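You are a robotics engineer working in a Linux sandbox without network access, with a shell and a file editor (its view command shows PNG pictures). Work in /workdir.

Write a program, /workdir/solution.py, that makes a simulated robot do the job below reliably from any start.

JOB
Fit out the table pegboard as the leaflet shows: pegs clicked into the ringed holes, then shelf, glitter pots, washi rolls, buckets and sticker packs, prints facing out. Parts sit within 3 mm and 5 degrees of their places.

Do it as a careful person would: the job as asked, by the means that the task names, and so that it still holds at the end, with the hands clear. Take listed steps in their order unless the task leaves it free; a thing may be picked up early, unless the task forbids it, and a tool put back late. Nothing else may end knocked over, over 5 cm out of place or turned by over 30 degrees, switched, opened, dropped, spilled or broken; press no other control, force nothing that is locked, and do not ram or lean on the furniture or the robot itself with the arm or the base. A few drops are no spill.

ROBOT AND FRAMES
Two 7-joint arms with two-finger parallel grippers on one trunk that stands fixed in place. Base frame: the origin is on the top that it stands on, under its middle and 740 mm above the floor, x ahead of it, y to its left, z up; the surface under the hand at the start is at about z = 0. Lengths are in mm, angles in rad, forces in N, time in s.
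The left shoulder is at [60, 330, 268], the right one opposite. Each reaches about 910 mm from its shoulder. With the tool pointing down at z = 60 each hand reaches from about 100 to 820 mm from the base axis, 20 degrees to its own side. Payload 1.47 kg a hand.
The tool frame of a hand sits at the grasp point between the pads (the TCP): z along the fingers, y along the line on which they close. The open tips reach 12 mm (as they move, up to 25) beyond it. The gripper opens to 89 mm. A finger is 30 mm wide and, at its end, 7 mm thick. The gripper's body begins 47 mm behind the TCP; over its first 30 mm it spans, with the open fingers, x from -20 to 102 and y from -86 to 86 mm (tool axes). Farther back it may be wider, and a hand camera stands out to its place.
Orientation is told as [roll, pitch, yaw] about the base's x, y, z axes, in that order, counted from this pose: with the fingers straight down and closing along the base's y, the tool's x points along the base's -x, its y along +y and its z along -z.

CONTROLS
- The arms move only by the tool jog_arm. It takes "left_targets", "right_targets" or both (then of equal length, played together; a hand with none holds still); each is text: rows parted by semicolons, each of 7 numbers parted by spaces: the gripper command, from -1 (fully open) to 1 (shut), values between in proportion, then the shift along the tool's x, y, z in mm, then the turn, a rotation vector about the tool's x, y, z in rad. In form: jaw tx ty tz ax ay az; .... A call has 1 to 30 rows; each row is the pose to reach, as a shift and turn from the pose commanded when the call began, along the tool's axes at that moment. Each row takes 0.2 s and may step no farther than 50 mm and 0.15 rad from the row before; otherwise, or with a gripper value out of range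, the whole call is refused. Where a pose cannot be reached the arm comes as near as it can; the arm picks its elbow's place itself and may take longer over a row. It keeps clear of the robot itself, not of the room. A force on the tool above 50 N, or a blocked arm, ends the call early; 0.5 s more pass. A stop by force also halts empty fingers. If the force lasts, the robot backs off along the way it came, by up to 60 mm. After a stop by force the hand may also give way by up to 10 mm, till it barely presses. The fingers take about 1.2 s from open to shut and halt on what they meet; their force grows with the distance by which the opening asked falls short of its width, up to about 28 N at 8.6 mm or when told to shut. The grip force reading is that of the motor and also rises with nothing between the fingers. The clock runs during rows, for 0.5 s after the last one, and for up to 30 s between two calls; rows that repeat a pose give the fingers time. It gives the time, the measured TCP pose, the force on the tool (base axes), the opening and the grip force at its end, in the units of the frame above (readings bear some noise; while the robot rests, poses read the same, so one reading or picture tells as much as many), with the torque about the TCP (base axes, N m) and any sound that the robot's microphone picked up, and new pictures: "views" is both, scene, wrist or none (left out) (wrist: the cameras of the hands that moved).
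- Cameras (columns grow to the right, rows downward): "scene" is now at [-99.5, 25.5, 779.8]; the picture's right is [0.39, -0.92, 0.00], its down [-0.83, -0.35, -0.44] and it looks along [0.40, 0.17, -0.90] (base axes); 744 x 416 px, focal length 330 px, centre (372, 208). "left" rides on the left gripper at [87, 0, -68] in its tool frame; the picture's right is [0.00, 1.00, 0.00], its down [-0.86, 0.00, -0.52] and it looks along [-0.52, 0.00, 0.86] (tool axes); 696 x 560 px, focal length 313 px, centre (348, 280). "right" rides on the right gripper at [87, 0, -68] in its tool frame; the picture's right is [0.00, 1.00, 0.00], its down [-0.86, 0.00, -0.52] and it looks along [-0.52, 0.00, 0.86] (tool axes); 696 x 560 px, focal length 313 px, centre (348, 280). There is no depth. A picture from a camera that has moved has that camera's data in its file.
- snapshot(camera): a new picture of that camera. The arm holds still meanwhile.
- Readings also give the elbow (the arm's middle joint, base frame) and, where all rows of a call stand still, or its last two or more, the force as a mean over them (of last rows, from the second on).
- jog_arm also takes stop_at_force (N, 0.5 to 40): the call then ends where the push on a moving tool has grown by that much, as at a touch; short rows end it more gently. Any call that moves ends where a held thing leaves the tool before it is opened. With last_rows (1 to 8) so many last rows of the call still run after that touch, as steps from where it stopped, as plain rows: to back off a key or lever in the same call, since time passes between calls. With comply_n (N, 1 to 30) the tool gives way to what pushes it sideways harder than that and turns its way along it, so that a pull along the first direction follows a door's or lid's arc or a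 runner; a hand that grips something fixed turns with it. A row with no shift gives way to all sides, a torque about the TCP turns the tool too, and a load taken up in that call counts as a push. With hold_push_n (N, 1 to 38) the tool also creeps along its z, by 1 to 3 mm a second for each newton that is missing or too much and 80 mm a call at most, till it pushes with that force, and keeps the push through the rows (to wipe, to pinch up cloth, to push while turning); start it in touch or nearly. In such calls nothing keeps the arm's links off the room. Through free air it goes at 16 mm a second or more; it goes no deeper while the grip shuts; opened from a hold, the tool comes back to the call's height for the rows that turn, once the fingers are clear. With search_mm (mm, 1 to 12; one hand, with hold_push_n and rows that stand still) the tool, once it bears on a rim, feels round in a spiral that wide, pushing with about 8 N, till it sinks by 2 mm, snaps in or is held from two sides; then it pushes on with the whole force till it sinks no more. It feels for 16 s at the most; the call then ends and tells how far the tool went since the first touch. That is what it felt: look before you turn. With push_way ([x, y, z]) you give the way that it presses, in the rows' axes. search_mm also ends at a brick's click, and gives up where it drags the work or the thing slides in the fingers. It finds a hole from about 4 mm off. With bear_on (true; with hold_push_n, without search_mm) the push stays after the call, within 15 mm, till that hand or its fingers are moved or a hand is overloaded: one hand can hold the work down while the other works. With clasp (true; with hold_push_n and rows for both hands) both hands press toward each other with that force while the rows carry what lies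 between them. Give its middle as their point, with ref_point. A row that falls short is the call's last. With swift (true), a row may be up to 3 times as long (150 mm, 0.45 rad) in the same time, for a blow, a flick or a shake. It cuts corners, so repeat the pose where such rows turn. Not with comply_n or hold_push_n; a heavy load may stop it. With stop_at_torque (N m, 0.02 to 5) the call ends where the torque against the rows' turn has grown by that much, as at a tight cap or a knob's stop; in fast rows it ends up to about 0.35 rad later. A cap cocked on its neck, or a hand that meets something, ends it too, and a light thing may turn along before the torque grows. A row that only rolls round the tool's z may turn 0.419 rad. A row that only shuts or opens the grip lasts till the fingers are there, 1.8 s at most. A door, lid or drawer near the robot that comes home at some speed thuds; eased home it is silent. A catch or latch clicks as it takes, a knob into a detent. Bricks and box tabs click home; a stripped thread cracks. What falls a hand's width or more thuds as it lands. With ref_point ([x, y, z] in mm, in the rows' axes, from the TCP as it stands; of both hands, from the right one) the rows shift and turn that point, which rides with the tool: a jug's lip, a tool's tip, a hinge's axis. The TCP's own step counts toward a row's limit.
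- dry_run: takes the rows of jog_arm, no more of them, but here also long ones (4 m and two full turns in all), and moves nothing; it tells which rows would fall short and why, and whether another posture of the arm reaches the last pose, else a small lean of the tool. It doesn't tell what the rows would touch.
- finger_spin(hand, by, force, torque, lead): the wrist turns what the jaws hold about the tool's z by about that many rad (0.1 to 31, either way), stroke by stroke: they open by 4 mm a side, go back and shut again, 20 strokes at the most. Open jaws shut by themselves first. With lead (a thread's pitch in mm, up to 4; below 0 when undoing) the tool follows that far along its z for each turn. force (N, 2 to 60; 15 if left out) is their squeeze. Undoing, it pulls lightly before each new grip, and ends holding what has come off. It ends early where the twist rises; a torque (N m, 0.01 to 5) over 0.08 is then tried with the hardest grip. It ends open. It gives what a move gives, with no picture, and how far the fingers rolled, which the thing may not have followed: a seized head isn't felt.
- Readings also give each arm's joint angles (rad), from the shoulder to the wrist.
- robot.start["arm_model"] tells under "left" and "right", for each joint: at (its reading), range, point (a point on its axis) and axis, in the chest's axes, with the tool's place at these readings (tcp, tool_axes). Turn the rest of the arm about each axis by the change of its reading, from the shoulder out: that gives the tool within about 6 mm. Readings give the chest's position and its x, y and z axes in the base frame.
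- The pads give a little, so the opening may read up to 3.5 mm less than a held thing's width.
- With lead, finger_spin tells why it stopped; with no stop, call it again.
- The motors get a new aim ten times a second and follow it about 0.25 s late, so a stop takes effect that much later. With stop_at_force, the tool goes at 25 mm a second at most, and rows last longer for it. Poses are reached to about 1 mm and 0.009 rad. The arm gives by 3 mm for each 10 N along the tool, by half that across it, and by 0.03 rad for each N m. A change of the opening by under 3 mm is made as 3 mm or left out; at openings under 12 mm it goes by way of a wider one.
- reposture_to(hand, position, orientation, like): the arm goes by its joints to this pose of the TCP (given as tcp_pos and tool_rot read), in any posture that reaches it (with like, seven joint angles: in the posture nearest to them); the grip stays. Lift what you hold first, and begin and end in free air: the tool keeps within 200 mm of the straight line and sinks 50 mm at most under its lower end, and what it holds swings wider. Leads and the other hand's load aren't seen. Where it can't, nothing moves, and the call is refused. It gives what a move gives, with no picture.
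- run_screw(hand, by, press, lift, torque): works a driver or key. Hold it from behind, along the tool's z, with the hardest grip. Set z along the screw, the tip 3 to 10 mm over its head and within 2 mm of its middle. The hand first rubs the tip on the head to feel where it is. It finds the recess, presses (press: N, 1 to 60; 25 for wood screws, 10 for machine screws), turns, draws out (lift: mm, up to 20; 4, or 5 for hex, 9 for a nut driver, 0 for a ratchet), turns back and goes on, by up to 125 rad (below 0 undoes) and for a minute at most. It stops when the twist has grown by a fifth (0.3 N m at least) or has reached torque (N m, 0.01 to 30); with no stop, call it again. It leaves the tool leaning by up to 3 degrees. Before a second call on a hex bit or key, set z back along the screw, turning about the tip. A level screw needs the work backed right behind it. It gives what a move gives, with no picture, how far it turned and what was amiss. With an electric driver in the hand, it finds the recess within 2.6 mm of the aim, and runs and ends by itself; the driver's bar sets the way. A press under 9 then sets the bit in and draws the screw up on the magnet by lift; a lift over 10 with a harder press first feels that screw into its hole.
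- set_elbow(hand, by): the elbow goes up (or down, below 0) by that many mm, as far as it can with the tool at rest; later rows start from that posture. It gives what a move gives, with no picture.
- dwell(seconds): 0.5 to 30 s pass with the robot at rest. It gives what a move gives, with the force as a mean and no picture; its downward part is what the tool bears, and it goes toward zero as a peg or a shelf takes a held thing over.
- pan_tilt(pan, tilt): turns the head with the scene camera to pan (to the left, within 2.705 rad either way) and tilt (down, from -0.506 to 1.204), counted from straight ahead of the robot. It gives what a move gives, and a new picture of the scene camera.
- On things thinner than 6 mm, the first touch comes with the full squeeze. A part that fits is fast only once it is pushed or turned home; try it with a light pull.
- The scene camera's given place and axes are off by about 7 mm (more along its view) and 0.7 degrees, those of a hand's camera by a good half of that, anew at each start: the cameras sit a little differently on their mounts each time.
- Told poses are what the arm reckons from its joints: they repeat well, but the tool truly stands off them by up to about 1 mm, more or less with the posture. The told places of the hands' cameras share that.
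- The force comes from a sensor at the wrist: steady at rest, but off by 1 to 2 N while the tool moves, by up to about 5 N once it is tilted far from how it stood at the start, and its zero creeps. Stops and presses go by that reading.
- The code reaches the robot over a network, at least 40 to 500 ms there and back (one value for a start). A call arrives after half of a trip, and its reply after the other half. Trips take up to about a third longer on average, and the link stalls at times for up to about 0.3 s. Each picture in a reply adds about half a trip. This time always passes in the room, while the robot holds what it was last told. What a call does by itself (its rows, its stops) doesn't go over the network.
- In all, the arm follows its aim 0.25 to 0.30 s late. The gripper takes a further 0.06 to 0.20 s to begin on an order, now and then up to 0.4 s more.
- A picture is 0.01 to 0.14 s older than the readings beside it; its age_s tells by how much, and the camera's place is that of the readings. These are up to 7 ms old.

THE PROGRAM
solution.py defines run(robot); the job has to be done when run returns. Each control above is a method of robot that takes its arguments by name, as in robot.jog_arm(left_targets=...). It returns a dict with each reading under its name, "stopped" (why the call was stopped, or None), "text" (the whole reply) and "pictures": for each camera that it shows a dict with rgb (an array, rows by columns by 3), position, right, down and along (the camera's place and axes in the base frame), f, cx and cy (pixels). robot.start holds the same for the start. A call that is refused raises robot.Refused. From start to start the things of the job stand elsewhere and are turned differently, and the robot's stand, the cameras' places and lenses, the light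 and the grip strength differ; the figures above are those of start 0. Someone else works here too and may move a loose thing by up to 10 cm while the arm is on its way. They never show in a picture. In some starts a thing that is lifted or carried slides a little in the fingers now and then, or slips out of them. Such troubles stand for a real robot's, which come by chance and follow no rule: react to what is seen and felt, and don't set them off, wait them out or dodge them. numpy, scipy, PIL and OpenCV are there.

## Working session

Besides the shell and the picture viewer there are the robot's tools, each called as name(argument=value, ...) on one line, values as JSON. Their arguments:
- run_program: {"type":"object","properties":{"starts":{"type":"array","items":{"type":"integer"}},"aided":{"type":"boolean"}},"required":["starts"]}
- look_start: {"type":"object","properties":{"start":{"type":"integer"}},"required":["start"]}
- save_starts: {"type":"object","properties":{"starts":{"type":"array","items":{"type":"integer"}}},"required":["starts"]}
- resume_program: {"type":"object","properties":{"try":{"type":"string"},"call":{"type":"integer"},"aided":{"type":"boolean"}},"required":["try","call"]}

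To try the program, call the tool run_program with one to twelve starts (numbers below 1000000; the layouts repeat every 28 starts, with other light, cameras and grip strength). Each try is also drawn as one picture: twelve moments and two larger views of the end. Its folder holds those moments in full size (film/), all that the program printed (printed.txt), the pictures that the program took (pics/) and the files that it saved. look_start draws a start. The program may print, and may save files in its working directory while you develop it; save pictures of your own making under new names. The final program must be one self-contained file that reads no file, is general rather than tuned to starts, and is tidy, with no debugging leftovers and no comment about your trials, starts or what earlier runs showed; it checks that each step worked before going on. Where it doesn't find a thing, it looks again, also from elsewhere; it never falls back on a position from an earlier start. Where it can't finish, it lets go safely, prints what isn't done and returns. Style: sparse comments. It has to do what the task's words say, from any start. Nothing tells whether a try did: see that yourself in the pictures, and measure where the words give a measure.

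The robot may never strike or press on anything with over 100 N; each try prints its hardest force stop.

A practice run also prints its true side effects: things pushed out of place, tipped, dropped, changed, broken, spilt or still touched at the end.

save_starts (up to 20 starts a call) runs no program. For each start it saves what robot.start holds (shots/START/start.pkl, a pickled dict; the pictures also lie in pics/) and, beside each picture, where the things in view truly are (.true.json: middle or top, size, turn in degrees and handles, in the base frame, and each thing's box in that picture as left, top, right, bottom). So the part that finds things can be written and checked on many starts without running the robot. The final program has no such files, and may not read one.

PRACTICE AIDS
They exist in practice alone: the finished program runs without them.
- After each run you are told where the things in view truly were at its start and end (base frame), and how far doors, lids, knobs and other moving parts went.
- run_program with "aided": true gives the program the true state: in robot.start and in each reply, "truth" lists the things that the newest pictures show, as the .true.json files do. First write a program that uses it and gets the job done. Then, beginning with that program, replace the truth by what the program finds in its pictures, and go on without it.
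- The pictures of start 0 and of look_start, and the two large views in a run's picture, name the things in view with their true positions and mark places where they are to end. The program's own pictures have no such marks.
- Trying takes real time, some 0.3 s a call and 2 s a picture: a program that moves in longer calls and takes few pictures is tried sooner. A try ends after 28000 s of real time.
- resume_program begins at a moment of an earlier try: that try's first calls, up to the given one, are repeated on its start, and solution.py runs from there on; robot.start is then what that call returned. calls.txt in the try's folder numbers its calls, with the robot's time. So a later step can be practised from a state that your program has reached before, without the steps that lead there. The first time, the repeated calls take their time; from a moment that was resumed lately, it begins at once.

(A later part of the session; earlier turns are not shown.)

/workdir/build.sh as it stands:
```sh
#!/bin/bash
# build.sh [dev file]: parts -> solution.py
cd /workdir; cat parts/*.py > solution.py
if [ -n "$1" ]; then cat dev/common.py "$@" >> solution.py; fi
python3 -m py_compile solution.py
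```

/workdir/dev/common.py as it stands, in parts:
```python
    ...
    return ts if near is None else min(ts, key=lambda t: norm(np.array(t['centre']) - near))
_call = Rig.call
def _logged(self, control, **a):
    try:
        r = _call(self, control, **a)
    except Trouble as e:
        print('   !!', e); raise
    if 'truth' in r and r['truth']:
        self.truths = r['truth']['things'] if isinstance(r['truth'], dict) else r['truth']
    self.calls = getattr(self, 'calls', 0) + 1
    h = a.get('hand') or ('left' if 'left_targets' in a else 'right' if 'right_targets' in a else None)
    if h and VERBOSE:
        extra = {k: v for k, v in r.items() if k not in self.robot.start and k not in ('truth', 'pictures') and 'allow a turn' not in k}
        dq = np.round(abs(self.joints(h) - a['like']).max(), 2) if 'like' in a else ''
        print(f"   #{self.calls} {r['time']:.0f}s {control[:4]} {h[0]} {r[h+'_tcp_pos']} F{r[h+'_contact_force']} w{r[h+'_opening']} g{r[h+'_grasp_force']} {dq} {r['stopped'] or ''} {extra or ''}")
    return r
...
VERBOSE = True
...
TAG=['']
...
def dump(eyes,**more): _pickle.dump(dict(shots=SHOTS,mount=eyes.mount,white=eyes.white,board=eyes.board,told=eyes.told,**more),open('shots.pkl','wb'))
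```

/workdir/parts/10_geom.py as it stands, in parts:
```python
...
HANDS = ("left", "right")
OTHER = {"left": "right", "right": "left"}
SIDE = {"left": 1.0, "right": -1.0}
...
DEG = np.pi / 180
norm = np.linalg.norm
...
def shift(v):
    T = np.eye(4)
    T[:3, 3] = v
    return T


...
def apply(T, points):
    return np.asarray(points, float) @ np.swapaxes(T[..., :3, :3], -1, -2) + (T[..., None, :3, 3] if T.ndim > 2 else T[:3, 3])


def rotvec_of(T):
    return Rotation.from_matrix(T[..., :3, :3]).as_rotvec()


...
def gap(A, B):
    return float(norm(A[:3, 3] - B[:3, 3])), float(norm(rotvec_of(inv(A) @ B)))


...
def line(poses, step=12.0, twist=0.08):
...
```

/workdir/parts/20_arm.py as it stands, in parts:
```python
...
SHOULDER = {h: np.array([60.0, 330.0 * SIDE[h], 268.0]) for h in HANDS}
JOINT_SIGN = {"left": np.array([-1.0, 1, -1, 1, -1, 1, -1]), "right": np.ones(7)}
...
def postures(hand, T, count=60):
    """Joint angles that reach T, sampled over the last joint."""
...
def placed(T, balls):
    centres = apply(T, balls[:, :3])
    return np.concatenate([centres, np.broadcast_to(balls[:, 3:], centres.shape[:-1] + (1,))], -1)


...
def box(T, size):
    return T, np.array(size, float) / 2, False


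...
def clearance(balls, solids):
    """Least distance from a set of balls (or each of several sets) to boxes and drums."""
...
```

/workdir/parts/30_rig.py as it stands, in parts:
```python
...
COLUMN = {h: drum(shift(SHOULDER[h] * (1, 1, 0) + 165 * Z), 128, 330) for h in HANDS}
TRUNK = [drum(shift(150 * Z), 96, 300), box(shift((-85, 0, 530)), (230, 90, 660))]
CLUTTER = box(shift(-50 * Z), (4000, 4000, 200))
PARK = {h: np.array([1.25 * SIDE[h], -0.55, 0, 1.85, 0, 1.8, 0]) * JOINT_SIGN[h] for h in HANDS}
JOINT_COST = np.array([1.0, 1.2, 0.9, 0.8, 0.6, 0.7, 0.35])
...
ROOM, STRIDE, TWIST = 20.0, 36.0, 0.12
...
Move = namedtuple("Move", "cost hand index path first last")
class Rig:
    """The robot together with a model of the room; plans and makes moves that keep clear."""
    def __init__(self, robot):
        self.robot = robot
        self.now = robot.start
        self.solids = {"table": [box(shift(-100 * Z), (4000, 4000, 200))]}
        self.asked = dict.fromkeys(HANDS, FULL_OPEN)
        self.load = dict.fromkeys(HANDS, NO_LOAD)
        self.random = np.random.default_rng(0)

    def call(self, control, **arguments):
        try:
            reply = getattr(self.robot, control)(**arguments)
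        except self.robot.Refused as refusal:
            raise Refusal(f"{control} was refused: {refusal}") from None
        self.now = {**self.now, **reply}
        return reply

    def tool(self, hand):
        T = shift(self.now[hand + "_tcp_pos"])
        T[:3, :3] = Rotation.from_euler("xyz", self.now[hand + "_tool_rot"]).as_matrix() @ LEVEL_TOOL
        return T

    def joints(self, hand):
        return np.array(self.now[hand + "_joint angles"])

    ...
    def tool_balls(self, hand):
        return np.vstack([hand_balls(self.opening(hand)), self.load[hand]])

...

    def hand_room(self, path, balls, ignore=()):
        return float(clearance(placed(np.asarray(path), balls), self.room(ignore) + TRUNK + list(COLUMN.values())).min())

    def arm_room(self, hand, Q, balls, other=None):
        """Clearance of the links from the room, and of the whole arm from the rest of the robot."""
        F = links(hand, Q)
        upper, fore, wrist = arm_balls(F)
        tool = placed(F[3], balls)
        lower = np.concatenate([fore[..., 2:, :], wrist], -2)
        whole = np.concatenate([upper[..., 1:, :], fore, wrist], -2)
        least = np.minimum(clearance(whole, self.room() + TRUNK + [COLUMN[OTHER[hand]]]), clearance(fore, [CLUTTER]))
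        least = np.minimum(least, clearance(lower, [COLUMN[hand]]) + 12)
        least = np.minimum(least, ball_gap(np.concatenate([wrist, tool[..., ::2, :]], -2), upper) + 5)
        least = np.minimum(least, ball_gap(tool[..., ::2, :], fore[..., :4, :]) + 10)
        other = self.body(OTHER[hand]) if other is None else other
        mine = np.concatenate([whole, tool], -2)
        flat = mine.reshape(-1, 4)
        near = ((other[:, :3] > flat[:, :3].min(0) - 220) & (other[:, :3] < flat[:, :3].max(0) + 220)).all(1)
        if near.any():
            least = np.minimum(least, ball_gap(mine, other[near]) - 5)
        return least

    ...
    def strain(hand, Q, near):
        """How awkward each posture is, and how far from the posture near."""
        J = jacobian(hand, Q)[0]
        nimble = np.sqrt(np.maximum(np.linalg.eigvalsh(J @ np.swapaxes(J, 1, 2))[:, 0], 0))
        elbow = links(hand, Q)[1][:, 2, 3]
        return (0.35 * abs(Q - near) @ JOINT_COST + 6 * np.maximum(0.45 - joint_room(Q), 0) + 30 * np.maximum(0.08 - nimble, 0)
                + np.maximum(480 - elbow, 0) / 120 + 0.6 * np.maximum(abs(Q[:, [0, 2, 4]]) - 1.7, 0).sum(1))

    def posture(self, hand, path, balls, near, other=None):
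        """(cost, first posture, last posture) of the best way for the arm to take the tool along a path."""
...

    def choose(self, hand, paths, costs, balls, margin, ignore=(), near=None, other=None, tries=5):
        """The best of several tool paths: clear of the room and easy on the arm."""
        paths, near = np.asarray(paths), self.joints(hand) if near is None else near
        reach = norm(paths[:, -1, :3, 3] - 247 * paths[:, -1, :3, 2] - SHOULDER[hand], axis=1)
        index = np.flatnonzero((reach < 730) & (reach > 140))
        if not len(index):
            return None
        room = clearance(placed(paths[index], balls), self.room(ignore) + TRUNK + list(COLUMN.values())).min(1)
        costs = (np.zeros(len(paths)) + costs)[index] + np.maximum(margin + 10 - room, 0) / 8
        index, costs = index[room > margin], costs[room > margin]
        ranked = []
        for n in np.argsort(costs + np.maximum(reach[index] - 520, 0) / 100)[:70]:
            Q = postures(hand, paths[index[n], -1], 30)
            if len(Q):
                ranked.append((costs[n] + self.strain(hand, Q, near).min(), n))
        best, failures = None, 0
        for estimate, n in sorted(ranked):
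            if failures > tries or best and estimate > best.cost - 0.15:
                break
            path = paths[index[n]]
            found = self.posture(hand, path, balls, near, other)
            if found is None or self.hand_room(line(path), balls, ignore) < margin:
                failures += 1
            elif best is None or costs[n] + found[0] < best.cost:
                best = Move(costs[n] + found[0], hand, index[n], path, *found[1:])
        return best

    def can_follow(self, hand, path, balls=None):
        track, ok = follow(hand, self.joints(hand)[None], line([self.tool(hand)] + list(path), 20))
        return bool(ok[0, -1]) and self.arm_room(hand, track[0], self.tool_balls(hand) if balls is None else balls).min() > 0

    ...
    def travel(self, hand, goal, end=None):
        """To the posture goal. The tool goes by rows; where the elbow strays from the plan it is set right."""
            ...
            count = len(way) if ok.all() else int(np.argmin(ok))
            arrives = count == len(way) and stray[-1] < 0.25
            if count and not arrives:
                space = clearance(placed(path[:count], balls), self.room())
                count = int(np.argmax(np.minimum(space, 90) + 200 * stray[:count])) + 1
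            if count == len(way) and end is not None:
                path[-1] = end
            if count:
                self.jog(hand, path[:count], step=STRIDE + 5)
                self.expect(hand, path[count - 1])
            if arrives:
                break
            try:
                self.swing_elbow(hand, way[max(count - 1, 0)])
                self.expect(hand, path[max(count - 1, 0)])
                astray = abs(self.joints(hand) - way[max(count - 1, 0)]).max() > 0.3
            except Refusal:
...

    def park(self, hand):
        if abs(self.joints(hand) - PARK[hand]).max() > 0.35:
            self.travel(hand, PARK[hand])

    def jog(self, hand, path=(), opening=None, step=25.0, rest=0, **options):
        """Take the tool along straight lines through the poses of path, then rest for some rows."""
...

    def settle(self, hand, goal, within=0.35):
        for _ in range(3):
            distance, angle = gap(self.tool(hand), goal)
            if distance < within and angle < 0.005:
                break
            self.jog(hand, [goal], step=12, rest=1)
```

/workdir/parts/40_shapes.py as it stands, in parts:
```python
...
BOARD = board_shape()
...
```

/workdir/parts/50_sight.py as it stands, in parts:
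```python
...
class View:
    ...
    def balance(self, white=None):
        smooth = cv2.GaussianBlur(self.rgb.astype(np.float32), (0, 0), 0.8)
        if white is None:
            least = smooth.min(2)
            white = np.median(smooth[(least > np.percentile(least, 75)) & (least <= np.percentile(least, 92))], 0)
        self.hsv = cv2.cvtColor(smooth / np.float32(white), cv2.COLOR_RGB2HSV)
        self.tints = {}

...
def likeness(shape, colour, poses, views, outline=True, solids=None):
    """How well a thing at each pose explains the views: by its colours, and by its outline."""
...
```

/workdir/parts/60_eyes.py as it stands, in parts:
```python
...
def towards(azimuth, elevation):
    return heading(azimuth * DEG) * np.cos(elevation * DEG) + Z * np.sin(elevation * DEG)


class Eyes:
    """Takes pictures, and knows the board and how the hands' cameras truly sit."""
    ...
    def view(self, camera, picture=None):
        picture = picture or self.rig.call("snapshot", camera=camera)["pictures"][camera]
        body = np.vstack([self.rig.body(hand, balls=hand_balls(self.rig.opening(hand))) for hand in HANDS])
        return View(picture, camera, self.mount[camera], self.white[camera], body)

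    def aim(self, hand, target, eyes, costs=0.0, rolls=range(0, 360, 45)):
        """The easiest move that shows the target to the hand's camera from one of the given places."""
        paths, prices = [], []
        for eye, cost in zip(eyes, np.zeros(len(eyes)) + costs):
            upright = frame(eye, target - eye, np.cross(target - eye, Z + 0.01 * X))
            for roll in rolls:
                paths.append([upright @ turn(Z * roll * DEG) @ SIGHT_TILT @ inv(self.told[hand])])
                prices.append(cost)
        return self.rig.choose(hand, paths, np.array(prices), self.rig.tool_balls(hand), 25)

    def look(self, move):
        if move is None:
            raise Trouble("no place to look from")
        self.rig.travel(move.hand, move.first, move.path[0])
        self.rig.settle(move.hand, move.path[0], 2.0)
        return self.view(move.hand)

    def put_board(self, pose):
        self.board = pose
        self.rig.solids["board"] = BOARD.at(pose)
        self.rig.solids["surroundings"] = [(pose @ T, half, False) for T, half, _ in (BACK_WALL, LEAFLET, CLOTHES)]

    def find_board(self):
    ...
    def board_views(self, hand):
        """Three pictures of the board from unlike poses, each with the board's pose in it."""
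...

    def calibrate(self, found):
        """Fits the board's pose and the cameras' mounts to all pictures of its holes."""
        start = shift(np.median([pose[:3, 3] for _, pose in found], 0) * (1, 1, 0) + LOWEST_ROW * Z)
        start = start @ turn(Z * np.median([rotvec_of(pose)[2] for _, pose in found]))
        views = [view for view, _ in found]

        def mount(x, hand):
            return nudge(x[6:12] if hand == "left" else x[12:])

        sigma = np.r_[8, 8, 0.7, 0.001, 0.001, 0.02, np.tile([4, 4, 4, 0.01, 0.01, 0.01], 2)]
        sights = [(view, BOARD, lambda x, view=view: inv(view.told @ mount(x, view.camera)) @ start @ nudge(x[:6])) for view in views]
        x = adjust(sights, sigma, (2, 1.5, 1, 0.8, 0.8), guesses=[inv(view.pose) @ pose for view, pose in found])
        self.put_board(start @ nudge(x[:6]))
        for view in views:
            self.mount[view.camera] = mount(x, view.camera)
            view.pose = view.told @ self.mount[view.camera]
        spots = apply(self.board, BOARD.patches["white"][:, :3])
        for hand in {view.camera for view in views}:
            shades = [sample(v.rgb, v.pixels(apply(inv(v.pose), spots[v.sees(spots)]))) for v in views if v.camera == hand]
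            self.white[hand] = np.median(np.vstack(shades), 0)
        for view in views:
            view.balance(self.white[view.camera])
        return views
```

View /workdir/runs/006_start0/pics/038_right.png

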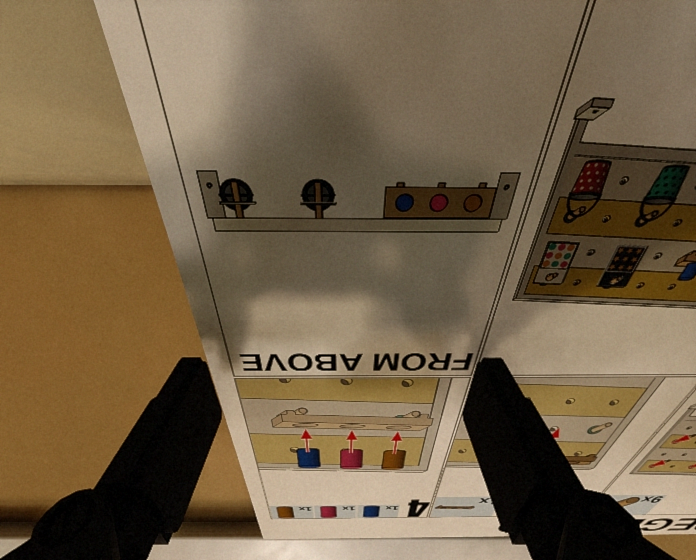

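View /workdir/runs/006_start0/pics/051_right.png

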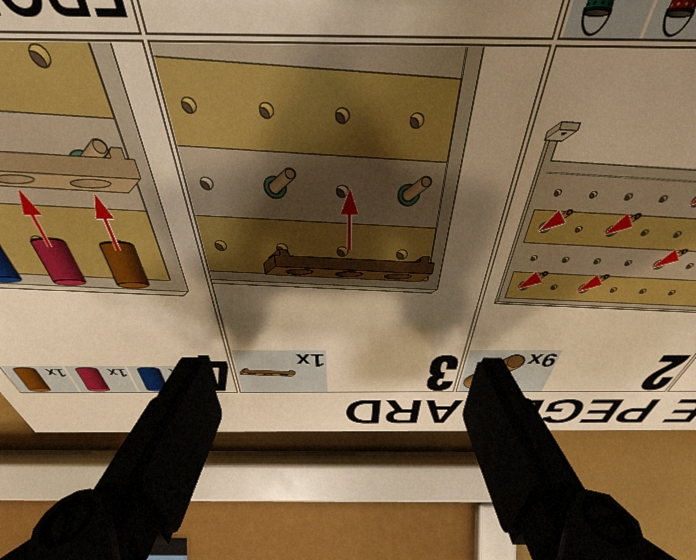

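```bash
cd /workdir && python3 - <<'E'
import re
s=open('parts/30_rig.py').read()
s=s.replace('PARK = {h: np.array([1.25 * SIDE[h], -0.55, 0, 1.85, 0, 1.8, 0]) * JOINT_SIGN[h] for h in HANDS}','PARK = {h: np.array([1.3 * SIDE[h], -0.15, 0, 1.55, 0, 1.7, 0]) * JOINT_SIGN[h] for h in HANDS}')
s=s.replace('''        self.solids = {"table": [box(shift(-100 * Z), (4000, 4000, 200))]}''','''        self.solids = {"floors": [TABLE]}''')
s=s.replace('''CLUTTER = box''','''TABLE = box(shift(-100 * Z), (4000, 4000, 200))
CLUTTER = box''')
old=s[s.index('    def hand_room('):s.index('    def arm_room(')]
new='''    def hand_room(self, poses, balls, ignore=()):
        """Clearance of the hand at each pose; it may come close to what things stand on."""
        balls = placed(np.asarray(poses), balls)
        room = clearance(balls, self.room((*ignore, "floors")) + TRUNK + list(COLUMN.values()))
        return np.where(clearance(balls, self.solids["floors"]) > 0.4, room, -1)

'''
s=s.replace(old,new)
old=s[s.index('    def choose('):s.index('    def can_follow(')]
new='''    def rate(self, hand, paths, balls, margin, ignore=(), near=None, costs=0.0):
        """For each tool path what its tightness costs, and a guess of its whole cost; infinite where it won't do."""
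        near = self.joints(hand) if near is None else near
        reach = norm(paths[..., :3, 3] - 247 * paths[..., :3, 2] - SHOULDER[hand], axis=-1)
        index = np.flatnonzero(((reach < 730) & (reach > 140)).all(1))
        tight, guess = np.full((2, len(paths)), np.inf)
        if len(index):
            room = self.hand_room(paths[index], balls, ignore).min(1)
            tight[index] = np.where(room > margin, np.maximum(margin + 10 - room, 0) / 6, np.inf)
        tight += costs
        for n in np.argsort(tight + np.maximum(reach.max(1) - 520, 0) / 100)[:min(70, np.isfinite(tight).sum())]:
            Q = postures(hand, paths[n, len(paths[n]) // 2], 30)
            if len(Q):
                guess[n] = tight[n] + self.strain(hand, Q, near).min()
        return tight, guess

    def choose(self, hand, paths, balls, margin, ignore=(), near=None, costs=0.0, other=None, tries=5):
        """The best of several tool paths: clear of the room and easy on the arm."""
        paths, near = np.asarray(paths), self.joints(hand) if near is None else near
        tight, guess = self.rate(hand, paths, balls, margin, ignore, near, costs)
        best, failures = None, 0
        for n in np.argsort(guess)[:np.isfinite(guess).sum()]:
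            if failures > tries or best and guess[n] > best.cost - 0.15:
                break
            found = self.hand_room(line(paths[n]), balls, ignore).min() > margin and self.posture(hand, paths[n], balls, near, other)
            if not found:
                failures += 1
            elif best is None or tight[n] + found[0] < best.cost:
                best = Move(tight[n] + found[0], hand, n, paths[n], *found[1:])
        return best

'''
s=s.replace(old,new)
s=s.replace('''        if abs(self.joints(hand) - PARK[hand]).max() > 0.35:
            self.travel(hand, PARK[hand])''','''        q = self.joints(hand)
        if abs(q - PARK[hand])[:6].max() > 0.35:
            self.travel(hand, np.r_[PARK[hand][:6], np.clip(q[6], -2.2, 2.2)])''')
s=s.replace('''self.jog(hand, path[:count], step=STRIDE + 5)''','''self.jog(hand, path[:count], step=STRIDE + 5, rest=2 * arrives)''')
open('parts/30_rig.py','w').write(s)

s=open('parts/60_eyes.py').read()
s=s.replace('''        picture = picture or self.rig.call("snapshot", camera=camera)["pictures"][camera]
''','''        if picture is None:
            self.rig.come_to_rest()
            picture = self.rig.call("snapshot", camera=camera)["pictures"][camera]
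''')
s=s.replace('''return self.rig.choose(hand, paths, np.array(prices), self.rig.tool_balls(hand), 25)''','''return self.rig.choose(hand, paths, self.rig.tool_balls(hand), 25, costs=np.array(prices))''')
s=s.replace('''        self.rig.settle(move.hand, move.path[0], 2.0)
''','')
open('parts/60_eyes.py','w').write(s)
s=open('parts/30_rig.py').read()
s=s.replace('''    def settle(self''','''    def come_to_rest(self):
        for _ in range(4):
            before = [self.tool(hand) for hand in HANDS]
            self.call("dwell", seconds=0.5)
            if all(d < 0.25 and a < 0.0025 for d, a in map(gap, before, map(self.tool, HANDS))):
                break

    def settle(self''')
open('parts/30_rig.py','w').write(s)
E
cat runs/012_start19/calls.txt | sed -n 1,80p | cut -c1-170 | tail -45
```

```text
23 48.9 s jog_arm
24 50.0 s jog_arm
25 50.1 s snapshot
26 54.0 s jog_arm
27 55.1 s reposture_to
28 55.2 s snapshot
29 57.5 s jog_arm
30 57.6 s snapshot
31 60.9 s jog_arm
32 61.0 s snapshot
33 67.4 s jog_arm
34 68.7 s reposture_to
35 75.7 s jog_arm
36 78.9 s jog_arm
37 79.9 s jog_arm
38 81.0 s jog_arm
39 82.0 s jog_arm
40 82.1 s snapshot
41 86.6 s jog_arm
42 86.7 s snapshot
43 90.6 s jog_arm
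44 92.0 s reposture_to
45 95.9 s jog_arm
46 97.3 s reposture_to
47 101.9 s jog_arm
48 102.9 s jog_arm
49 103.7 s jog_arm
50 106.9 s jog_arm
51 110.2 s jog_arm
52 111.3 s reposture_to
53 112.3 s jog_arm
54 113.8 s jog_arm
55 114.8 s jog_arm
56 114.9 s snapshot
57 118.2 s jog_arm
58 119.7 s reposture_to
59 119.8 s snapshot
60 124.3 s jog_arm
61 125.2 s jog_arm
62 126.0 s jog_arm
63 127.8 s jog_arm
64 128.6 s jog_arm
65 132.6 s jog_arm
66 134.1 s reposture_to
67 138.6 s jog_arm
```

```bash
cd /workdir && python3 - <<'E'
s=open('parts/60_eyes.py').read()
s=s.replace('''    def put_board(''','''    def look_down(self, target, distance=340.0, elevations=(88, 75, 62), hands=None):
        """A picture of a spot on the table, by the hand that is nearer to it."""
        options = list(itertools.product(range(0, 360, 45), elevations))
        eyes = [target + towards(a, e) * distance for a, e in options]
        for hand in hands or sorted(HANDS, key=lambda h: norm(SHOULDER[h] - target) - 120 * self.rig.parked(OTHER[h])):
            try:
                self.rig.park(OTHER[hand])
                return self.look(self.aim(hand, target, eyes, [abs(elevations[0] - e) / 20 for _, e in options]))
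            except Trouble:
                continue
        return None

    def put_board(''')
s=s.replace('''    def calibrate(self, found):''','''    def calibrate(self, found, others=()):''')
s=s.replace('''        for view in views:
            self.mount[view.camera] = mount(x, view.camera)
            view.pose = view.told @ self.mount[view.camera]
''','')
s=s.replace('''        for hand in {view.camera for view in views}:
            shades''','''        for hand in {view.camera for view in views}:
            self.mount[hand] = mount(x, hand)
        for view in [*views, *others]:
            view.pose = view.told @ self.mount[view.camera]
        for hand in {view.camera for view in views}:
            shades''')
s=s.replace('''        for view in views:
            view.balance(self.white[view.camera])
        return views
''','''        for view in [*views, *others]:
            view.balance(self.white[view.camera])
''')
open('parts/60_eyes.py','w').write(s)
s=open('parts/30_rig.py').read()
s=s.replace('''    def park(self, hand):
        q = self.joints(hand)
        if abs(q - PARK[hand])[:6].max() > 0.35:
            self.travel(hand, np.r_[PARK[hand][:6], np.clip(q[6], -2.2, 2.2)])''','''    def parked(self, hand):
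        return abs(self.joints(hand) - PARK[hand])[:6].max() < 0.35

    def park(self, hand):
        if not self.parked(hand):
            self.travel(hand, np.r_[PARK[hand][:6], np.clip(self.joints(hand)[6], -2.2, 2.2)])''')
open('parts/30_rig.py','w').write(s)
s=open('dev/common.py').read()
s+='''
_expect=Rig.expect
def _exp(self,hand,T):
    try: _expect(self,hand,T)
    except Trouble as e:
        print('   !!',e,np.round(gap(self.tool(hand),T),3),'q',self.joints(hand),'at',T[:3,3],'call',self.calls, self.now['text'][:200].replace('\\n',' | ') if 'short' in self.now['text'] else '')
        raise
Rig.expect=_exp
'''
open('dev/common.py','w').write(s)
E
cat > dev/e5.py <<'E'
def run(robot):
    global VERBOSE; VERBOSE=False
    rig=Rig(robot); eyes=Eyes(rig)
    eyes.find_board()
    rig.solids['unknown']=[box(shift((400,0,0)),(500,3000,210))]
    found=[];tops=[]
    def T(): return rig.now['time']
    try:
        for h in ('right','left'):
            rig.park(OTHER[h])
            TAG[0]='board'; found+=eyes.board_views(h); t0=T()
            s=SIDE[h]; TAG[0]='table'
            for t in ((-190,s*260,-80),(-400,s*260,-90)):
                v=eyes.look_down(apply(eyes.board,t),hands=[h]); tops+=[v] if v else []
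            print(h,len(found),len(tops),t0,T())
        eyes.calibrate(found,tops)
        print(eyes.board[:3,3],rotvec_of(eyes.board)/DEG,[round(float(np.sqrt(likeness(BOARD,None,eyes.board[None],[v]).prod())),2) for v,_ in found])
    finally: dump(eyes)
E
./build.sh dev/e5.py
```

```text
(no output)
```

run_program(starts=[0,4,17,19,21,24], aided=true)

```text
start 0: the program ran to its end; ended at 131 s after 56 calls; force stops 0; side effects: none; picture: runs/013_start0/film.png
truly, at the start (base frame, mm): pot shelf middle [266.0, 529.0, 15.0], turned -96.0 degrees; gold glitter pot middle [403.0, 341.0, 28.0], turned -8.0 degrees; pink glitter pot middle [329.0, 371.0, 28.0], turned 72.0 degrees; blue glitter pot middle [390.0, 299.0, 28.0], turned -10.0 degrees; black dotted washi roll middle [64.0, -211.0, 8.0], turned 40.0 degrees; pink dotted washi roll middle [248.0, -98.0, 14.0], turned 157.0 degrees; teal dotted washi roll middle [140.0, -7.0, 8.0], turned 154.0 degrees; teal mini bucket middle [349.0, -174.0, 54.0], turned 39.0 degrees; red mini bucket middle [370.0, -44.0, 54.0], turned 90.0 degrees; star sticker pack middle [445.0, -195.0, 53.0], turned -90.0 degrees; dot sticker pack middle [445.0, -85.0, 53.0], turned -90.0 degrees; beech peg middle [377.0, 497.0, 49.0], turned 82.0 degrees; beech peg middle [371.0, 452.0, 49.0], turned 82.0 degrees; beech peg middle [365.0, 408.0, 49.0], turned 82.0 degrees; beech peg middle [421.0, 491.0, 49.0], turned 82.0 degrees; beech peg middle [416.0, 446.0, 49.0], turned 82.0 degrees
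truly, at the end (base frame, mm): pot shelf middle [266.0, 529.0, 15.0], turned -96.0 degrees; gold glitter pot middle [403.0, 341.0, 28.0], turned -8.0 degrees; pink glitter pot middle [329.0, 371.0, 28.0], turned 72.0 degrees; blue glitter pot middle [390.0, 299.0, 28.0], turned -10.0 degrees; black dotted washi roll middle [64.0, -211.0, 8.0], turned 40.0 degrees; pink dotted washi roll middle [248.0, -98.0, 14.0], turned 157.0 degrees; teal dotted washi roll middle [140.0, -7.0, 8.0], turned 154.0 degrees; teal mini bucket middle [349.0, -174.0, 54.0], turned 39.0 degrees; red mini bucket middle [370.0, -44.0, 54.0], turned 90.0 degrees; star sticker pack middle [445.0, -195.0, 53.0], turned -90.0 degrees; dot sticker pack middle [445.0, -85.0, 53.0], turned -90.0 degrees; beech peg middle [377.0, 497.0, 49.0], turned 82.0 degrees; beech peg middle [371.0, 452.0, 49.0], turned 82.0 degrees; beech peg middle [365.0, 408.0, 49.0], turned 82.0 degrees; beech peg middle [421.0, 491.0, 49.0], turned 82.0 degrees; beech peg middle [416.0, 446.0, 49.0], turned 82.0 degrees
   !! the right arm did not get through (None) [10.42  0.65] q [ 0.65  0.38  0.85  1.82 -1.35  1.74 -2.  ] at [363.77 106.96 296.94] call 16 time: 46.8 | left_tcp_pos: [171.7, 733.6, 456.8] | left_tool_rot: [0.032, -0.026, 0.356] | left_contact_force: [0.0, -0.1, 0.2] | left_wrist_torque: [0.02, 0.01, 0.0] | left_opening: 88.9 | left_grasp_force: 0.2 | 
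right 3 2 59.7 71.8
left 6 4 117.0 130.3
[576.27 129.09  99.6 ] [-0.08 -0.02  0.19] [0.88, 0.89, 0.91, 0.88, 0.9, 0.84]

start 4: the program ran to its end; ended at 87 s after 47 calls; force stops 0; side effects: none; picture: runs/013_start4/film.png
truly, at the start (base frame, mm): pot shelf middle [231.0, 47.0, 16.0], turned -123.0 degrees; gold glitter pot middle [451.0, 47.0, 28.0], turned 138.0 degrees; pink glitter pot middle [354.0, -34.0, 28.0], turned -58.0 degrees; blue glitter pot middle [400.0, 3.0, 28.0], turned 107.0 degrees; black dotted washi roll middle [286.0, -449.0, 14.0], turned -82.0 degrees; pink dotted washi roll middle [161.0, -401.0, 8.0], turned 42.0 degrees; teal dotted washi roll middle [174.0, -517.0, 8.0], turned 94.0 degrees; teal mini bucket middle [382.0, -466.0, 54.0], turned 40.0 degrees; red mini bucket middle [384.0, -365.0, 54.0], turned 70.0 degrees; star sticker pack middle [445.0, -495.0, 53.0], turned -90.0 degrees; dot sticker pack middle [445.0, -385.0, 53.0], turned -90.0 degrees; beech peg middle [318.0, 150.0, 49.0], turned 107.0 degrees; beech peg middle [331.0, 107.0, 49.0], turned 107.0 degrees; beech peg middle [345.0, 64.0, 49.0], turned 107.0 degrees; beech peg middle [361.0, 163.0, 49.0], turned 107.0 degrees; beech peg middle [374.0, 120.0, 49.0], turned 107.0 degrees
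truly, at the end (base frame, mm): pot shelf middle [231.0, 47.0, 16.0], turned -123.0 degrees; gold glitter pot middle [451.0, 47.0, 28.0], turned 138.0 degrees; pink glitter pot middle [354.0, -34.0, 28.0], turned -58.0 degrees; blue glitter pot middle [400.0, 3.0, 28.0], turned 107.0 degrees; teal dotted washi roll middle [174.0, -517.0, 8.0], turned 94.0 degrees; teal mini bucket middle [382.0, -466.0, 54.0], turned 40.0 degrees; red mini bucket middle [384.0, -365.0, 54.0], turned 70.0 degrees; star sticker pack middle [445.0, -495.0, 53.0], turned -90.0 degrees; dot sticker pack middle [445.0, -385.0, 53.0], turned -90.0 degrees; beech peg middle [318.0, 150.0, 49.0], turned 107.0 degrees; beech peg middle [331.0, 107.0, 49.0], turned 107.0 degrees; beech peg middle [345.0, 64.0, 49.0], turned 107.0 degrees; beech peg middle [361.0, 163.0, 49.0], turned 107.0 degrees; beech peg middle [374.0, 120.0, 49.0], turned 107.0 degrees; beech peg middle [388.0, 77.0, 49.0], turned 107.0 degrees; beech peg middle [404.0, 177.0, 49.0], turned 107.0 degrees
right 3 2 29.2 40.0
left 6 4 77.2 87.0
[ 578.33 -170.46   99.09] [ 0.05 -0.02 -0.06] [0.83, 0.91, 0.63, 0.9, 0.87, 0.86]

start 17: the program ran to its end; ended at 124 s after 69 calls; force stops 0; side effects: none; picture: runs/013_start17/film.png
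truly, at the start (base frame, mm): pot shelf middle [82.0, 502.0, 12.0], turned 63.0 degrees; gold glitter pot middle [377.0, 552.0, 28.0], turned -73.0 degrees; pink glitter pot middle [500.0, 651.0, 22.0], turned 80.0 degrees; blue glitter pot middle [304.0, 584.0, 28.0], turned -91.0 degrees; black dotted washi roll middle [115.0, 141.0, 8.0], turned -176.0 degrees; pink dotted washi roll middle [159.0, 73.0, 8.0], turned 177.0 degrees; teal dotted washi roll middle [264.0, -40.0, 14.0], turned -169.0 degrees; teal mini bucket middle [382.0, -30.0, 54.0], turned 2.0 degrees; red mini bucket middle [356.0, 100.0, 54.0], turned -113.0 degrees; star sticker pack middle [445.0, 5.0, 53.0], turned -90.0 degrees; dot sticker pack middle [445.0, 115.0, 53.0], turned -90.0 degrees; beech peg middle [360.0, 690.0, 49.0], turned 90.0 degrees; beech peg middle [360.0, 645.0, 49.0], turned 90.0 degrees; beech peg middle [360.0, 600.0, 49.0], turned 90.0 degrees; beech peg middle [405.0, 690.0, 49.0], turned 90.0 degrees; beech peg middle [405.0, 645.0, 49.0], turned 90.0 degrees
truly, at the end (base frame, mm): pot shelf middle [82.0, 502.0, 12.0], turned 63.0 degrees; gold glitter pot middle [377.0, 552.0, 28.0], turned -73.0 degrees; pink glitter pot middle [500.0, 651.0, 22.0], turned 80.0 degrees; blue glitter pot middle [304.0, 584.0, 28.0], turned -91.0 degrees; black dotted washi roll middle [115.0, 141.0, 8.0], turned -176.0 degrees; pink dotted washi roll middle [159.0, 73.0, 8.0], turned 177.0 degrees; teal dotted washi roll middle [264.0, -40.0, 14.0], turned -169.0 degrees; teal mini bucket middle [382.0, -30.0, 54.0], turned 2.0 degrees; red mini bucket middle [356.0, 100.0, 54.0], turned -113.0 degrees; star sticker pack middle [445.0, 5.0, 53.0], turned -90.0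 degrees; dot sticker pack middle [445.0, 115.0, 53.0], turned -90.0 degrees; beech peg middle [360.0, 690.0, 49.0], turned 90.0 degrees; beech peg middle [360.0, 645.0, 49.0], turned 90.0 degrees; beech peg middle [360.0, 600.0, 49.0], turned 90.0 degrees; beech peg middle [405.0, 690.0, 49.0], turned 90.0 degrees; beech peg middle [405.0, 645.0, 49.0], turned 90.0 degrees
   !! reposture_to was refused: it found no way there; nothing moved
   !! reposture_to was refused: it found no way there; nothing moved
   !! reposture_to was refused: it found no way there; nothing moved
   !! reposture_to was refused: it found no way there; nothing moved
   !! the right arm did not get through (None) [80.47  1.17] q [ 1.37  0.62 -0.1   1.3  -1.03  1.24  2.75] at [432.27 208.93 233.99] call 22 time: 38.8 | left_tcp_pos: [186.2, 710.1, 419.5] | left_tool_rot: [0.0, 0.0, 0.0] | left_contact_force: [0.1, 0.0, -0.1] | left_wrist_torque: [0.0, 0.01, 0.01] | left_opening: 88.9 | left_grasp_force: 0.0 | left_jo
right 3 2 43.1 63.2
left 6 4 113.2 124.0
[576.05 329.93  99.82] [ 0.01 -0.01  0.02] [0.86, 0.88, 0.82, 0.88, 0.91, 0.86]

start 19: the program ran to its end; ended at 100 s after 51 calls; force stops 0; side effects: none; picture: runs/013_start19/film.png
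truly, at the start (base frame, mm): pot shelf middle [143.0, 607.0, 15.0], turned 56.0 degrees; gold glitter pot middle [401.0, 583.0, 28.0], turned 43.0 degrees; pink glitter pot middle [288.0, 576.0, 28.0], turned -17.0 degrees; blue glitter pot middle [347.0, 557.0, 28.0], turned 93.0 degrees; black dotted washi roll middle [62.0, 140.0, 8.0], turned 99.0 degrees; pink dotted washi roll middle [209.0, 166.0, 14.0], turned -99.0 degrees; teal dotted washi roll middle [92.0, 210.0, 8.0], turned 86.0 degrees; teal mini bucket middle [329.0, 38.0, 54.0], turned 165.0 degrees; red mini bucket middle [279.0, 219.0, 54.0], turned -72.0 degrees; star sticker pack middle [401.0, 75.0, 53.0], turned -90.0 degrees; dot sticker pack middle [401.0, 185.0, 53.0], turned -90.0 degrees; beech peg middle [302.0, 720.0, 49.0], turned 93.0 degrees; beech peg middle [304.0, 675.0, 49.0], turned 93.0 degrees; beech peg middle [307.0, 630.0, 49.0], turned 93.0 degrees; beech peg middle [347.0, 722.0, 49.0], turned 93.0 degrees; beech peg middle [349.0, 678.0, 49.0], turned 93.0 degrees
truly, at the end (base frame, mm): pot shelf middle [143.0, 607.0, 15.0], turned 56.0 degrees; gold glitter pot middle [401.0, 583.0, 28.0], turned 43.0 degrees; pink glitter pot middle [288.0, 576.0, 28.0], turned -17.0 degrees; blue glitter pot middle [347.0, 557.0, 28.0], turned 93.0 degrees; black dotted washi roll middle [62.0, 140.0, 8.0], turned 99.0 degrees; pink dotted washi roll middle [209.0, 166.0, 14.0], turned -99.0 degrees; teal dotted washi roll middle [92.0, 210.0, 8.0], turned 86.0 degrees; teal mini bucket middle [329.0, 38.0, 54.0], turned 165.0 degrees; red mini bucket middle [279.0, 219.0, 54.0], turned -72.0 degrees; star sticker pack middle [401.0, 75.0, 53.0], turned -90.0 degrees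; dot sticker pack middle [401.0, 185.0, 53.0], turned -90.0 degrees; beech peg middle [302.0, 720.0, 49.0], turned 93.0 degrees; beech peg middle [304.0, 675.0, 49.0], turned 93.0 degrees; beech peg middle [307.0, 630.0, 49.0], turned 93.0 degrees; beech peg middle [347.0, 722.0, 49.0], turned 93.0 degrees; beech peg middle [349.0, 678.0, 49.0], turned 93.0 degrees
   !! the right arm did not get through (None) [78.24  1.39] q [ 0.86  0.59  0.57  1.53 -1.33  1.37 -0.18] at [339.71 250.6  232.16] call 14 time: 26.4 | left_tcp_pos: [171.7, 733.0, 456.9] | left_tool_rot: [0.031, -0.026, 0.358] | left_contact_force: [0.0, -0.1, -0.2] | left_wrist_torque: [0.02, 0.0, 0.0] | left_opening: 88.8 | left_grasp_force: 0.0 | 
   !! the right arm did not get through (None) [41.63  1.72] q [ 0.85  0.28  0.47  1.62 -0.09  1.48 -0.39] at [167.33 143.71 258.07] call 25 time: 46.4 | left_tcp_pos: [171.7, 733.0, 456.9] | left_tool_rot: [0.031, -0.026, 0.358] | left_contact_force: [0.0, 0.1, -0.2] | left_wrist_torque: [-0.01, 0.0, 0.01] | left_opening: 88.8 | left_grasp_force: 0.0
right 3 1 34.4 46.4
left 6 3 89.5 99.5
[526.45 379.99  99.97] [-0.01 -0.03  0.13] [0.88, 0.89, 0.79, 0.87, 0.91, 0.85]

start 21: the program ran to its end; ended at 113 s after 67 calls; force stops 0; side effects: none; picture: runs/013_start21/film.png
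truly, at the start (base frame, mm): pot shelf middle [237.0, 340.0, 18.0], turned 69.0 degrees; gold glitter pot middle [406.0, 163.0, 28.0], turned 123.0 degrees; pink glitter pot middle [330.0, 376.0, 28.0], turned 170.0 degrees; blue glitter pot middle [308.0, 327.0, 28.0], turned -68.0 degrees; black dotted washi roll middle [278.0, -145.0, 14.0], turned 9.0 degrees; pink dotted washi roll middle [66.0, -133.0, 8.0], turned 81.0 degrees; teal dotted washi roll middle [248.0, -221.0, 14.0], turned 24.0 degrees; teal mini bucket middle [362.0, -324.0, 54.0], turned 45.0 degrees; red mini bucket middle [357.0, -192.0, 54.0], turned 141.0 degrees; star sticker pack middle [445.0, -295.0, 53.0], turned -90.0 degrees; dot sticker pack middle [445.0, -185.0, 53.0], turned -90.0 degrees; beech peg middle [366.0, 368.0, 49.0], turned 72.0 degrees; beech peg middle [353.0, 325.0, 49.0], turned 72.0 degrees; beech peg middle [339.0, 282.0, 49.0], turned 72.0 degrees; beech peg middle [409.0, 354.0, 49.0], turned 72.0 degrees; beech peg middle [395.0, 311.0, 49.0], turned 72.0 degrees
truly, at the end (base frame, mm): pot shelf middle [237.0, 340.0, 18.0], turned 69.0 degrees; gold glitter pot middle [406.0, 163.0, 28.0], turned 123.0 degrees; pink glitter pot middle [330.0, 376.0, 28.0], turned 170.0 degrees; blue glitter pot middle [308.0, 327.0, 28.0], turned -68.0 degrees; black dotted washi roll middle [278.0, -145.0, 14.0], turned 9.0 degrees; pink dotted washi roll middle [66.0, -133.0, 8.0], turned 81.0 degrees; teal dotted washi roll middle [248.0, -221.0, 14.0], turned 24.0 degrees; teal mini bucket middle [362.0, -324.0, 54.0], turned 45.0 degrees; red mini bucket middle [357.0, -192.0, 54.0], turned 141.0 degrees; star sticker pack middle [445.0, -295.0, 53.0], turned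 -90.0 degrees; dot sticker pack middle [445.0, -185.0, 53.0], turned -90.0 degrees; beech peg middle [366.0, 368.0, 49.0], turned 72.0 degrees; beech peg middle [353.0, 325.0, 49.0], turned 72.0 degrees; beech peg middle [339.0, 282.0, 49.0], turned 72.0 degrees; beech peg middle [409.0, 354.0, 49.0], turned 72.0 degrees; beech peg middle [395.0, 311.0, 49.0], turned 72.0 degrees
right 3 2 52.4 65.7
left 6 4 101.7 113.0
[576.04  29.52 100.03] [-0.05  0.    0.01] [0.87, 0.9, 0.87, 0.89, 0.89, 0.82]

start 24: the program ran to its end; ended at 89 s after 45 calls; force stops 0; side effects: none; picture: runs/013_start24/film.png
truly, at the start (base frame, mm): pot shelf middle [106.0, 686.0, 15.0], turned 128.0 degrees; gold glitter pot middle [371.0, 513.0, 28.0], turned 132.0 degrees; pink glitter pot middle [260.0, 573.0, 28.0], turned -137.0 degrees; blue glitter pot middle [300.0, 517.0, 28.0], turned 74.0 degrees; black dotted washi roll middle [99.0, 215.0, 8.0], turned -133.0 degrees; pink dotted washi roll middle [219.0, 137.0, 14.0], turned -168.0 degrees; teal dotted washi roll middle [25.0, 131.0, 8.0], turned -87.0 degrees; teal mini bucket middle [279.0, 20.0, 54.0], turned -160.0 degrees; red mini bucket middle [291.0, 212.0, 54.0], turned 109.0 degrees; star sticker pack middle [395.0, 55.0, 53.0], turned -90.0 degrees; dot sticker pack middle [395.0, 165.0, 53.0], turned -90.0 degrees; beech peg middle [284.0, 718.0, 49.0], turned 87.0 degrees; beech peg middle [282.0, 673.0, 49.0], turned 87.0 degrees; beech peg middle [279.0, 628.0, 49.0], turned 87.0 degrees; beech peg middle [329.0, 715.0, 49.0], turned 87.0 degrees; beech peg middle [327.0, 670.0, 49.0], turned 87.0 degrees
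truly, at the end (base frame, mm): pot shelf middle [106.0, 686.0, 15.0], turned 128.0 degrees; gold glitter pot middle [371.0, 513.0, 28.0], turned 132.0 degrees; pink glitter pot middle [260.0, 573.0, 28.0], turned -137.0 degrees; blue glitter pot middle [300.0, 517.0, 28.0], turned 74.0 degrees; black dotted washi roll middle [99.0, 215.0, 8.0], turned -133.0 degrees; pink dotted washi roll middle [219.0, 137.0, 14.0], turned -168.0 degrees; teal dotted washi roll middle [25.0, 131.0, 8.0], turned -87.0 degrees; teal mini bucket middle [279.0, 20.0, 54.0], turned -160.0 degrees; red mini bucket middle [291.0, 212.0, 54.0], turned 109.0 degrees; star sticker pack middle [395.0, 55.0, 53.0], turned -90.0 degrees; dot sticker pack middle [395.0, 165.0, 53.0], turned -90.0 degrees; beech peg middle [284.0, 718.0, 49.0], turned 87.0 degrees; beech peg middle [282.0, 673.0, 49.0], turned 87.0 degrees; beech peg middle [279.0, 628.0, 49.0], turned 87.0 degrees; beech peg middle [329.0, 715.0, 49.0], turned 87.0 degrees; beech peg middle [327.0, 670.0, 49.0], turned 87.0 degrees
   !! the right arm did not get through (None) [32.32  0.3 ] q [ 1.36  0.39 -0.12  1.7  -1.09  0.99 -0.31] at [378.01 209.26 238.65] call 8 time: 16.2 | left_tcp_pos: [66.1, 623.8, 518.9] | left_tool_rot: [0.0, 0.0, 0.0] | left_contact_force: [0.0, 0.0, 0.0] | left_wrist_torque: [0.0, 0.0, 0.0] | left_opening: 88.8 | left_grasp_force: 0.0 | left_joint 
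   !! the right arm did not get through (None) [43.82  1.75] q [ 1.16  0.28  0.11  1.59 -0.02  1.47 -0.43] at [171.89 152.87 257.39] call 18 time: 34.8 | left_tcp_pos: [66.1, 623.8, 518.9] | left_tool_rot: [0.0, 0.0, 0.0] | left_contact_force: [0.0, 0.0, -0.1] | left_wrist_torque: [-0.01, -0.01, 0.0] | left_opening: 88.8 | left_grasp_force: 0.0 | left_j
right 3 1 23.2 34.8
left 6 3 79.2 89.0
[528.22 379.4   99.15] [-0.   -0.02  0.03] [0.87, 0.85, 0.81, 0.72, 0.91, 0.86]
```

```bash
cd /workdir && python3 - <<'E'
s=open('dev/common.py').read()
s=s[:s.index('_expect=Rig.expect')]
s=s.replace("    h = a.get('hand') or","""    notes=[l for l in r.get('text','').split('\\n') if not l.startswith(('time','left_','right_','chest','head pan','truth')) and l.strip()]
    LOG.write(f"#{self.calls} {control} { {k:(v if 'targets' not in k else v.count(';')+1) for k,v in a.items()} } t={r['time']} {notes} "+' '.join(f"{h[0]}:{r[h+'_tcp_pos']} F{r[h+'_contact_force']} w{r[h+'_opening']} q{r[h+'_joint angles']}" for h in HANDS if h==a.get('hand') or h+'_targets' in a)+'\\n'); LOG.flush()
    h = a.get('hand') or""")
s=s.replace("_call = Rig.call","LOG=open('log.txt','w')\n_call = Rig.call")
s=s.replace("print('   !!', e); raise","LOG.write(f'!! {e} {a}\\n'); raise")
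s+='''
_expect=Rig.expect
def _exp(self,hand,T):
    try: _expect(self,hand,T)
    except Trouble as e:
        print('   !!',e,np.round(gap(self.tool(hand),T),3),'call',self.calls)
        raise
Rig.expect=_exp
'''
open('dev/common.py','w').write(s)
E
./build.sh dev/e5.py
```

```text
(no output)
```

run_program(starts=[19], aided=true)

```text
start 19: the program crashed; ended at 12 s after 6 calls; force stops 0; side effects: none; picture: runs/014_start19/film.png
truly, at the start (base frame, mm): pot shelf middle [143.0, 607.0, 15.0], turned 56.0 degrees; gold glitter pot middle [401.0, 583.0, 28.0], turned 43.0 degrees; pink glitter pot middle [288.0, 576.0, 28.0], turned -17.0 degrees; blue glitter pot middle [347.0, 557.0, 28.0], turned 93.0 degrees; black dotted washi roll middle [62.0, 140.0, 8.0], turned 99.0 degrees; pink dotted washi roll middle [209.0, 166.0, 14.0], turned -99.0 degrees; teal dotted washi roll middle [92.0, 210.0, 8.0], turned 86.0 degrees; teal mini bucket middle [329.0, 38.0, 54.0], turned 165.0 degrees; red mini bucket middle [279.0, 219.0, 54.0], turned -72.0 degrees; star sticker pack middle [401.0, 75.0, 53.0], turned -90.0 degrees; dot sticker pack middle [401.0, 185.0, 53.0], turned -90.0 degrees; beech peg middle [302.0, 720.0, 49.0], turned 93.0 degrees; beech peg middle [304.0, 675.0, 49.0], turned 93.0 degrees; beech peg middle [307.0, 630.0, 49.0], turned 93.0 degrees; beech peg middle [347.0, 722.0, 49.0], turned 93.0 degrees; beech peg middle [349.0, 678.0, 49.0], turned 93.0 degrees
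truly, at the end (base frame, mm): pot shelf middle [143.0, 607.0, 15.0], turned 56.0 degrees; gold glitter pot middle [401.0, 583.0, 28.0], turned 43.0 degrees; pink glitter pot middle [288.0, 576.0, 28.0], turned -17.0 degrees; blue glitter pot middle [347.0, 557.0, 28.0], turned 93.0 degrees; black dotted washi roll middle [62.0, 140.0, 8.0], turned 99.0 degrees; pink dotted washi roll middle [209.0, 166.0, 14.0], turned -99.0 degrees; teal dotted washi roll middle [92.0, 210.0, 8.0], turned 86.0 degrees; teal mini bucket middle [329.0, 38.0, 54.0], turned 165.0 degrees; red mini bucket middle [279.0, 219.0, 54.0], turned -72.0 degrees; star sticker pack middle [401.0, 75.0, 53.0], turned -90.0 degrees; dot sticker pack middle [401.0, 185.0, 53.0], turned -90.0 degrees; beech peg middle [302.0, 720.0, 49.0], turned 93.0 degrees; beech peg middle [304.0, 675.0, 49.0], turned 93.0 degrees; beech peg middle [307.0, 630.0, 49.0], turned 93.0 degrees; beech peg middle [347.0, 722.0, 49.0], turned 93.0 degrees; beech peg middle [349.0, 678.0, 49.0], turned 93.0 degrees
Traceback (most recent call last):
  File "solution.py", line 1203, in run
    TAG[0]='board'; found+=eyes.board_views(h); t0=T()
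                           ~~~~~~~~~~~~~~~~^^^
  File "solution.py", line 1108, in board_views
    view = self.look(self.aim(hand, target, eyes, costs, rolls))
  File "solution.py", line 1067, in look
    return self.view(move.hand)
           ~~~~~~~~~^^^^^^^^^^^
  File "solution.py", line 1177, in _kept
    v=_view(self,camera,picture); r=self.rig
  File "solution.py", line 1049, in view
    picture = self.rig.call("snapshot", camera=camera)["pictures"][camera]
              ~~~~~~~~~~~~~^^^^^^^^^^^^^^^^^^^^^^^^^^^
  File "solution.py", line 1165, in _logged
    LOG.write(f"#{self.calls} {control} { {k:(v if 'targets' not in k else v.count(';')+1) for k,v in a.items()} } t={r['time']} {notes} "+' '.join(f"{h[0]}:{r[h+'_tcp_pos']} F{r[h+'_contact_force']} w{r[h+'_opening']} q{r[h+'_joint angles']}" for h in HANDS if h==a.get('hand') or h+'_targets' in a)+'\n'); LOG.flush()
                                                                                                                      ~^^^^^^^^
KeyError: 'time'
```

```bash
cd /workdir && head -30 runs/014_start19/log.txt | cut -c1-520
```

```text
#1 jog_arm {'left_targets': 11} t=3.6 ["left joints allow a turn about the tool's z of: [5.411, -0.873]"] l:[171.4, 733.5, 457.1] F[0.2, -0.6, 0.3] w88.8 q[-0.962, -0.155, -0.295, 1.545, -0.045, 1.705, 2.241]
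#2 reposture_to {'hand': 'left', 'position': [171.99254865963266, 733.408633681036, 456.7151035650472], 'orientation': [0.03363422679767042, -0.024472709064319087, 0.35799572674567903], 'like': [-1.3, -0.15, -0.0, 1.55, -0.0, 1.7, 2.2]} t=4.8 [] l:[171.9, 733.3, 456.9] F[0.0, 0.1, -0.2] w88.8 q[-1.227, -0.148, -0.065, 1.548, -0.009, 1.702, 2.21]
#3 jog_arm {'right_targets': 19} t=9.3 ["right joints allow a turn about the tool's z of: [6.283, -1.745]"] r:[418.6, 156.3, 269.7] F[0.1, 2.5, 0.1] w88.8 q[0.525, 0.182, 0.401, 2.416, -0.045, -0.599, -1.463]
#4 reposture_to {'hand': 'right', 'position': [417.9454513696114, 157.0001014267397, 269.2439909748059], 'orientation': [1.156685089948176, 0.14510593753543266, -0.65687226929988], 'like': [0.7127051544565313, 0.17422854172913804, 0.19702192653339573, 2.4145832197104804, -0.09011094211426633, -0.604397708837412, -1.3975932203386723]} t=10.4 [] r:[418.2, 156.5, 269.4] F[0.1, 2.6, 0.0] w88.8 q[0.677, 0.173, 0.23, 2.416, -0.096, -0.602, -1.4]
#5 dwell {'seconds': 0.5} t=11.5 [] 
```

```bash
cd /workdir && sed -i "s/t={r\['time'\]} {notes}/t={r.get('time')} {notes}/; s/'chest','head pan','truth'))/'chest','head pan','truth','left joints','right joints'))/" dev/common.py && ./build.sh dev/e5.py
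```

```text
(no output)
```

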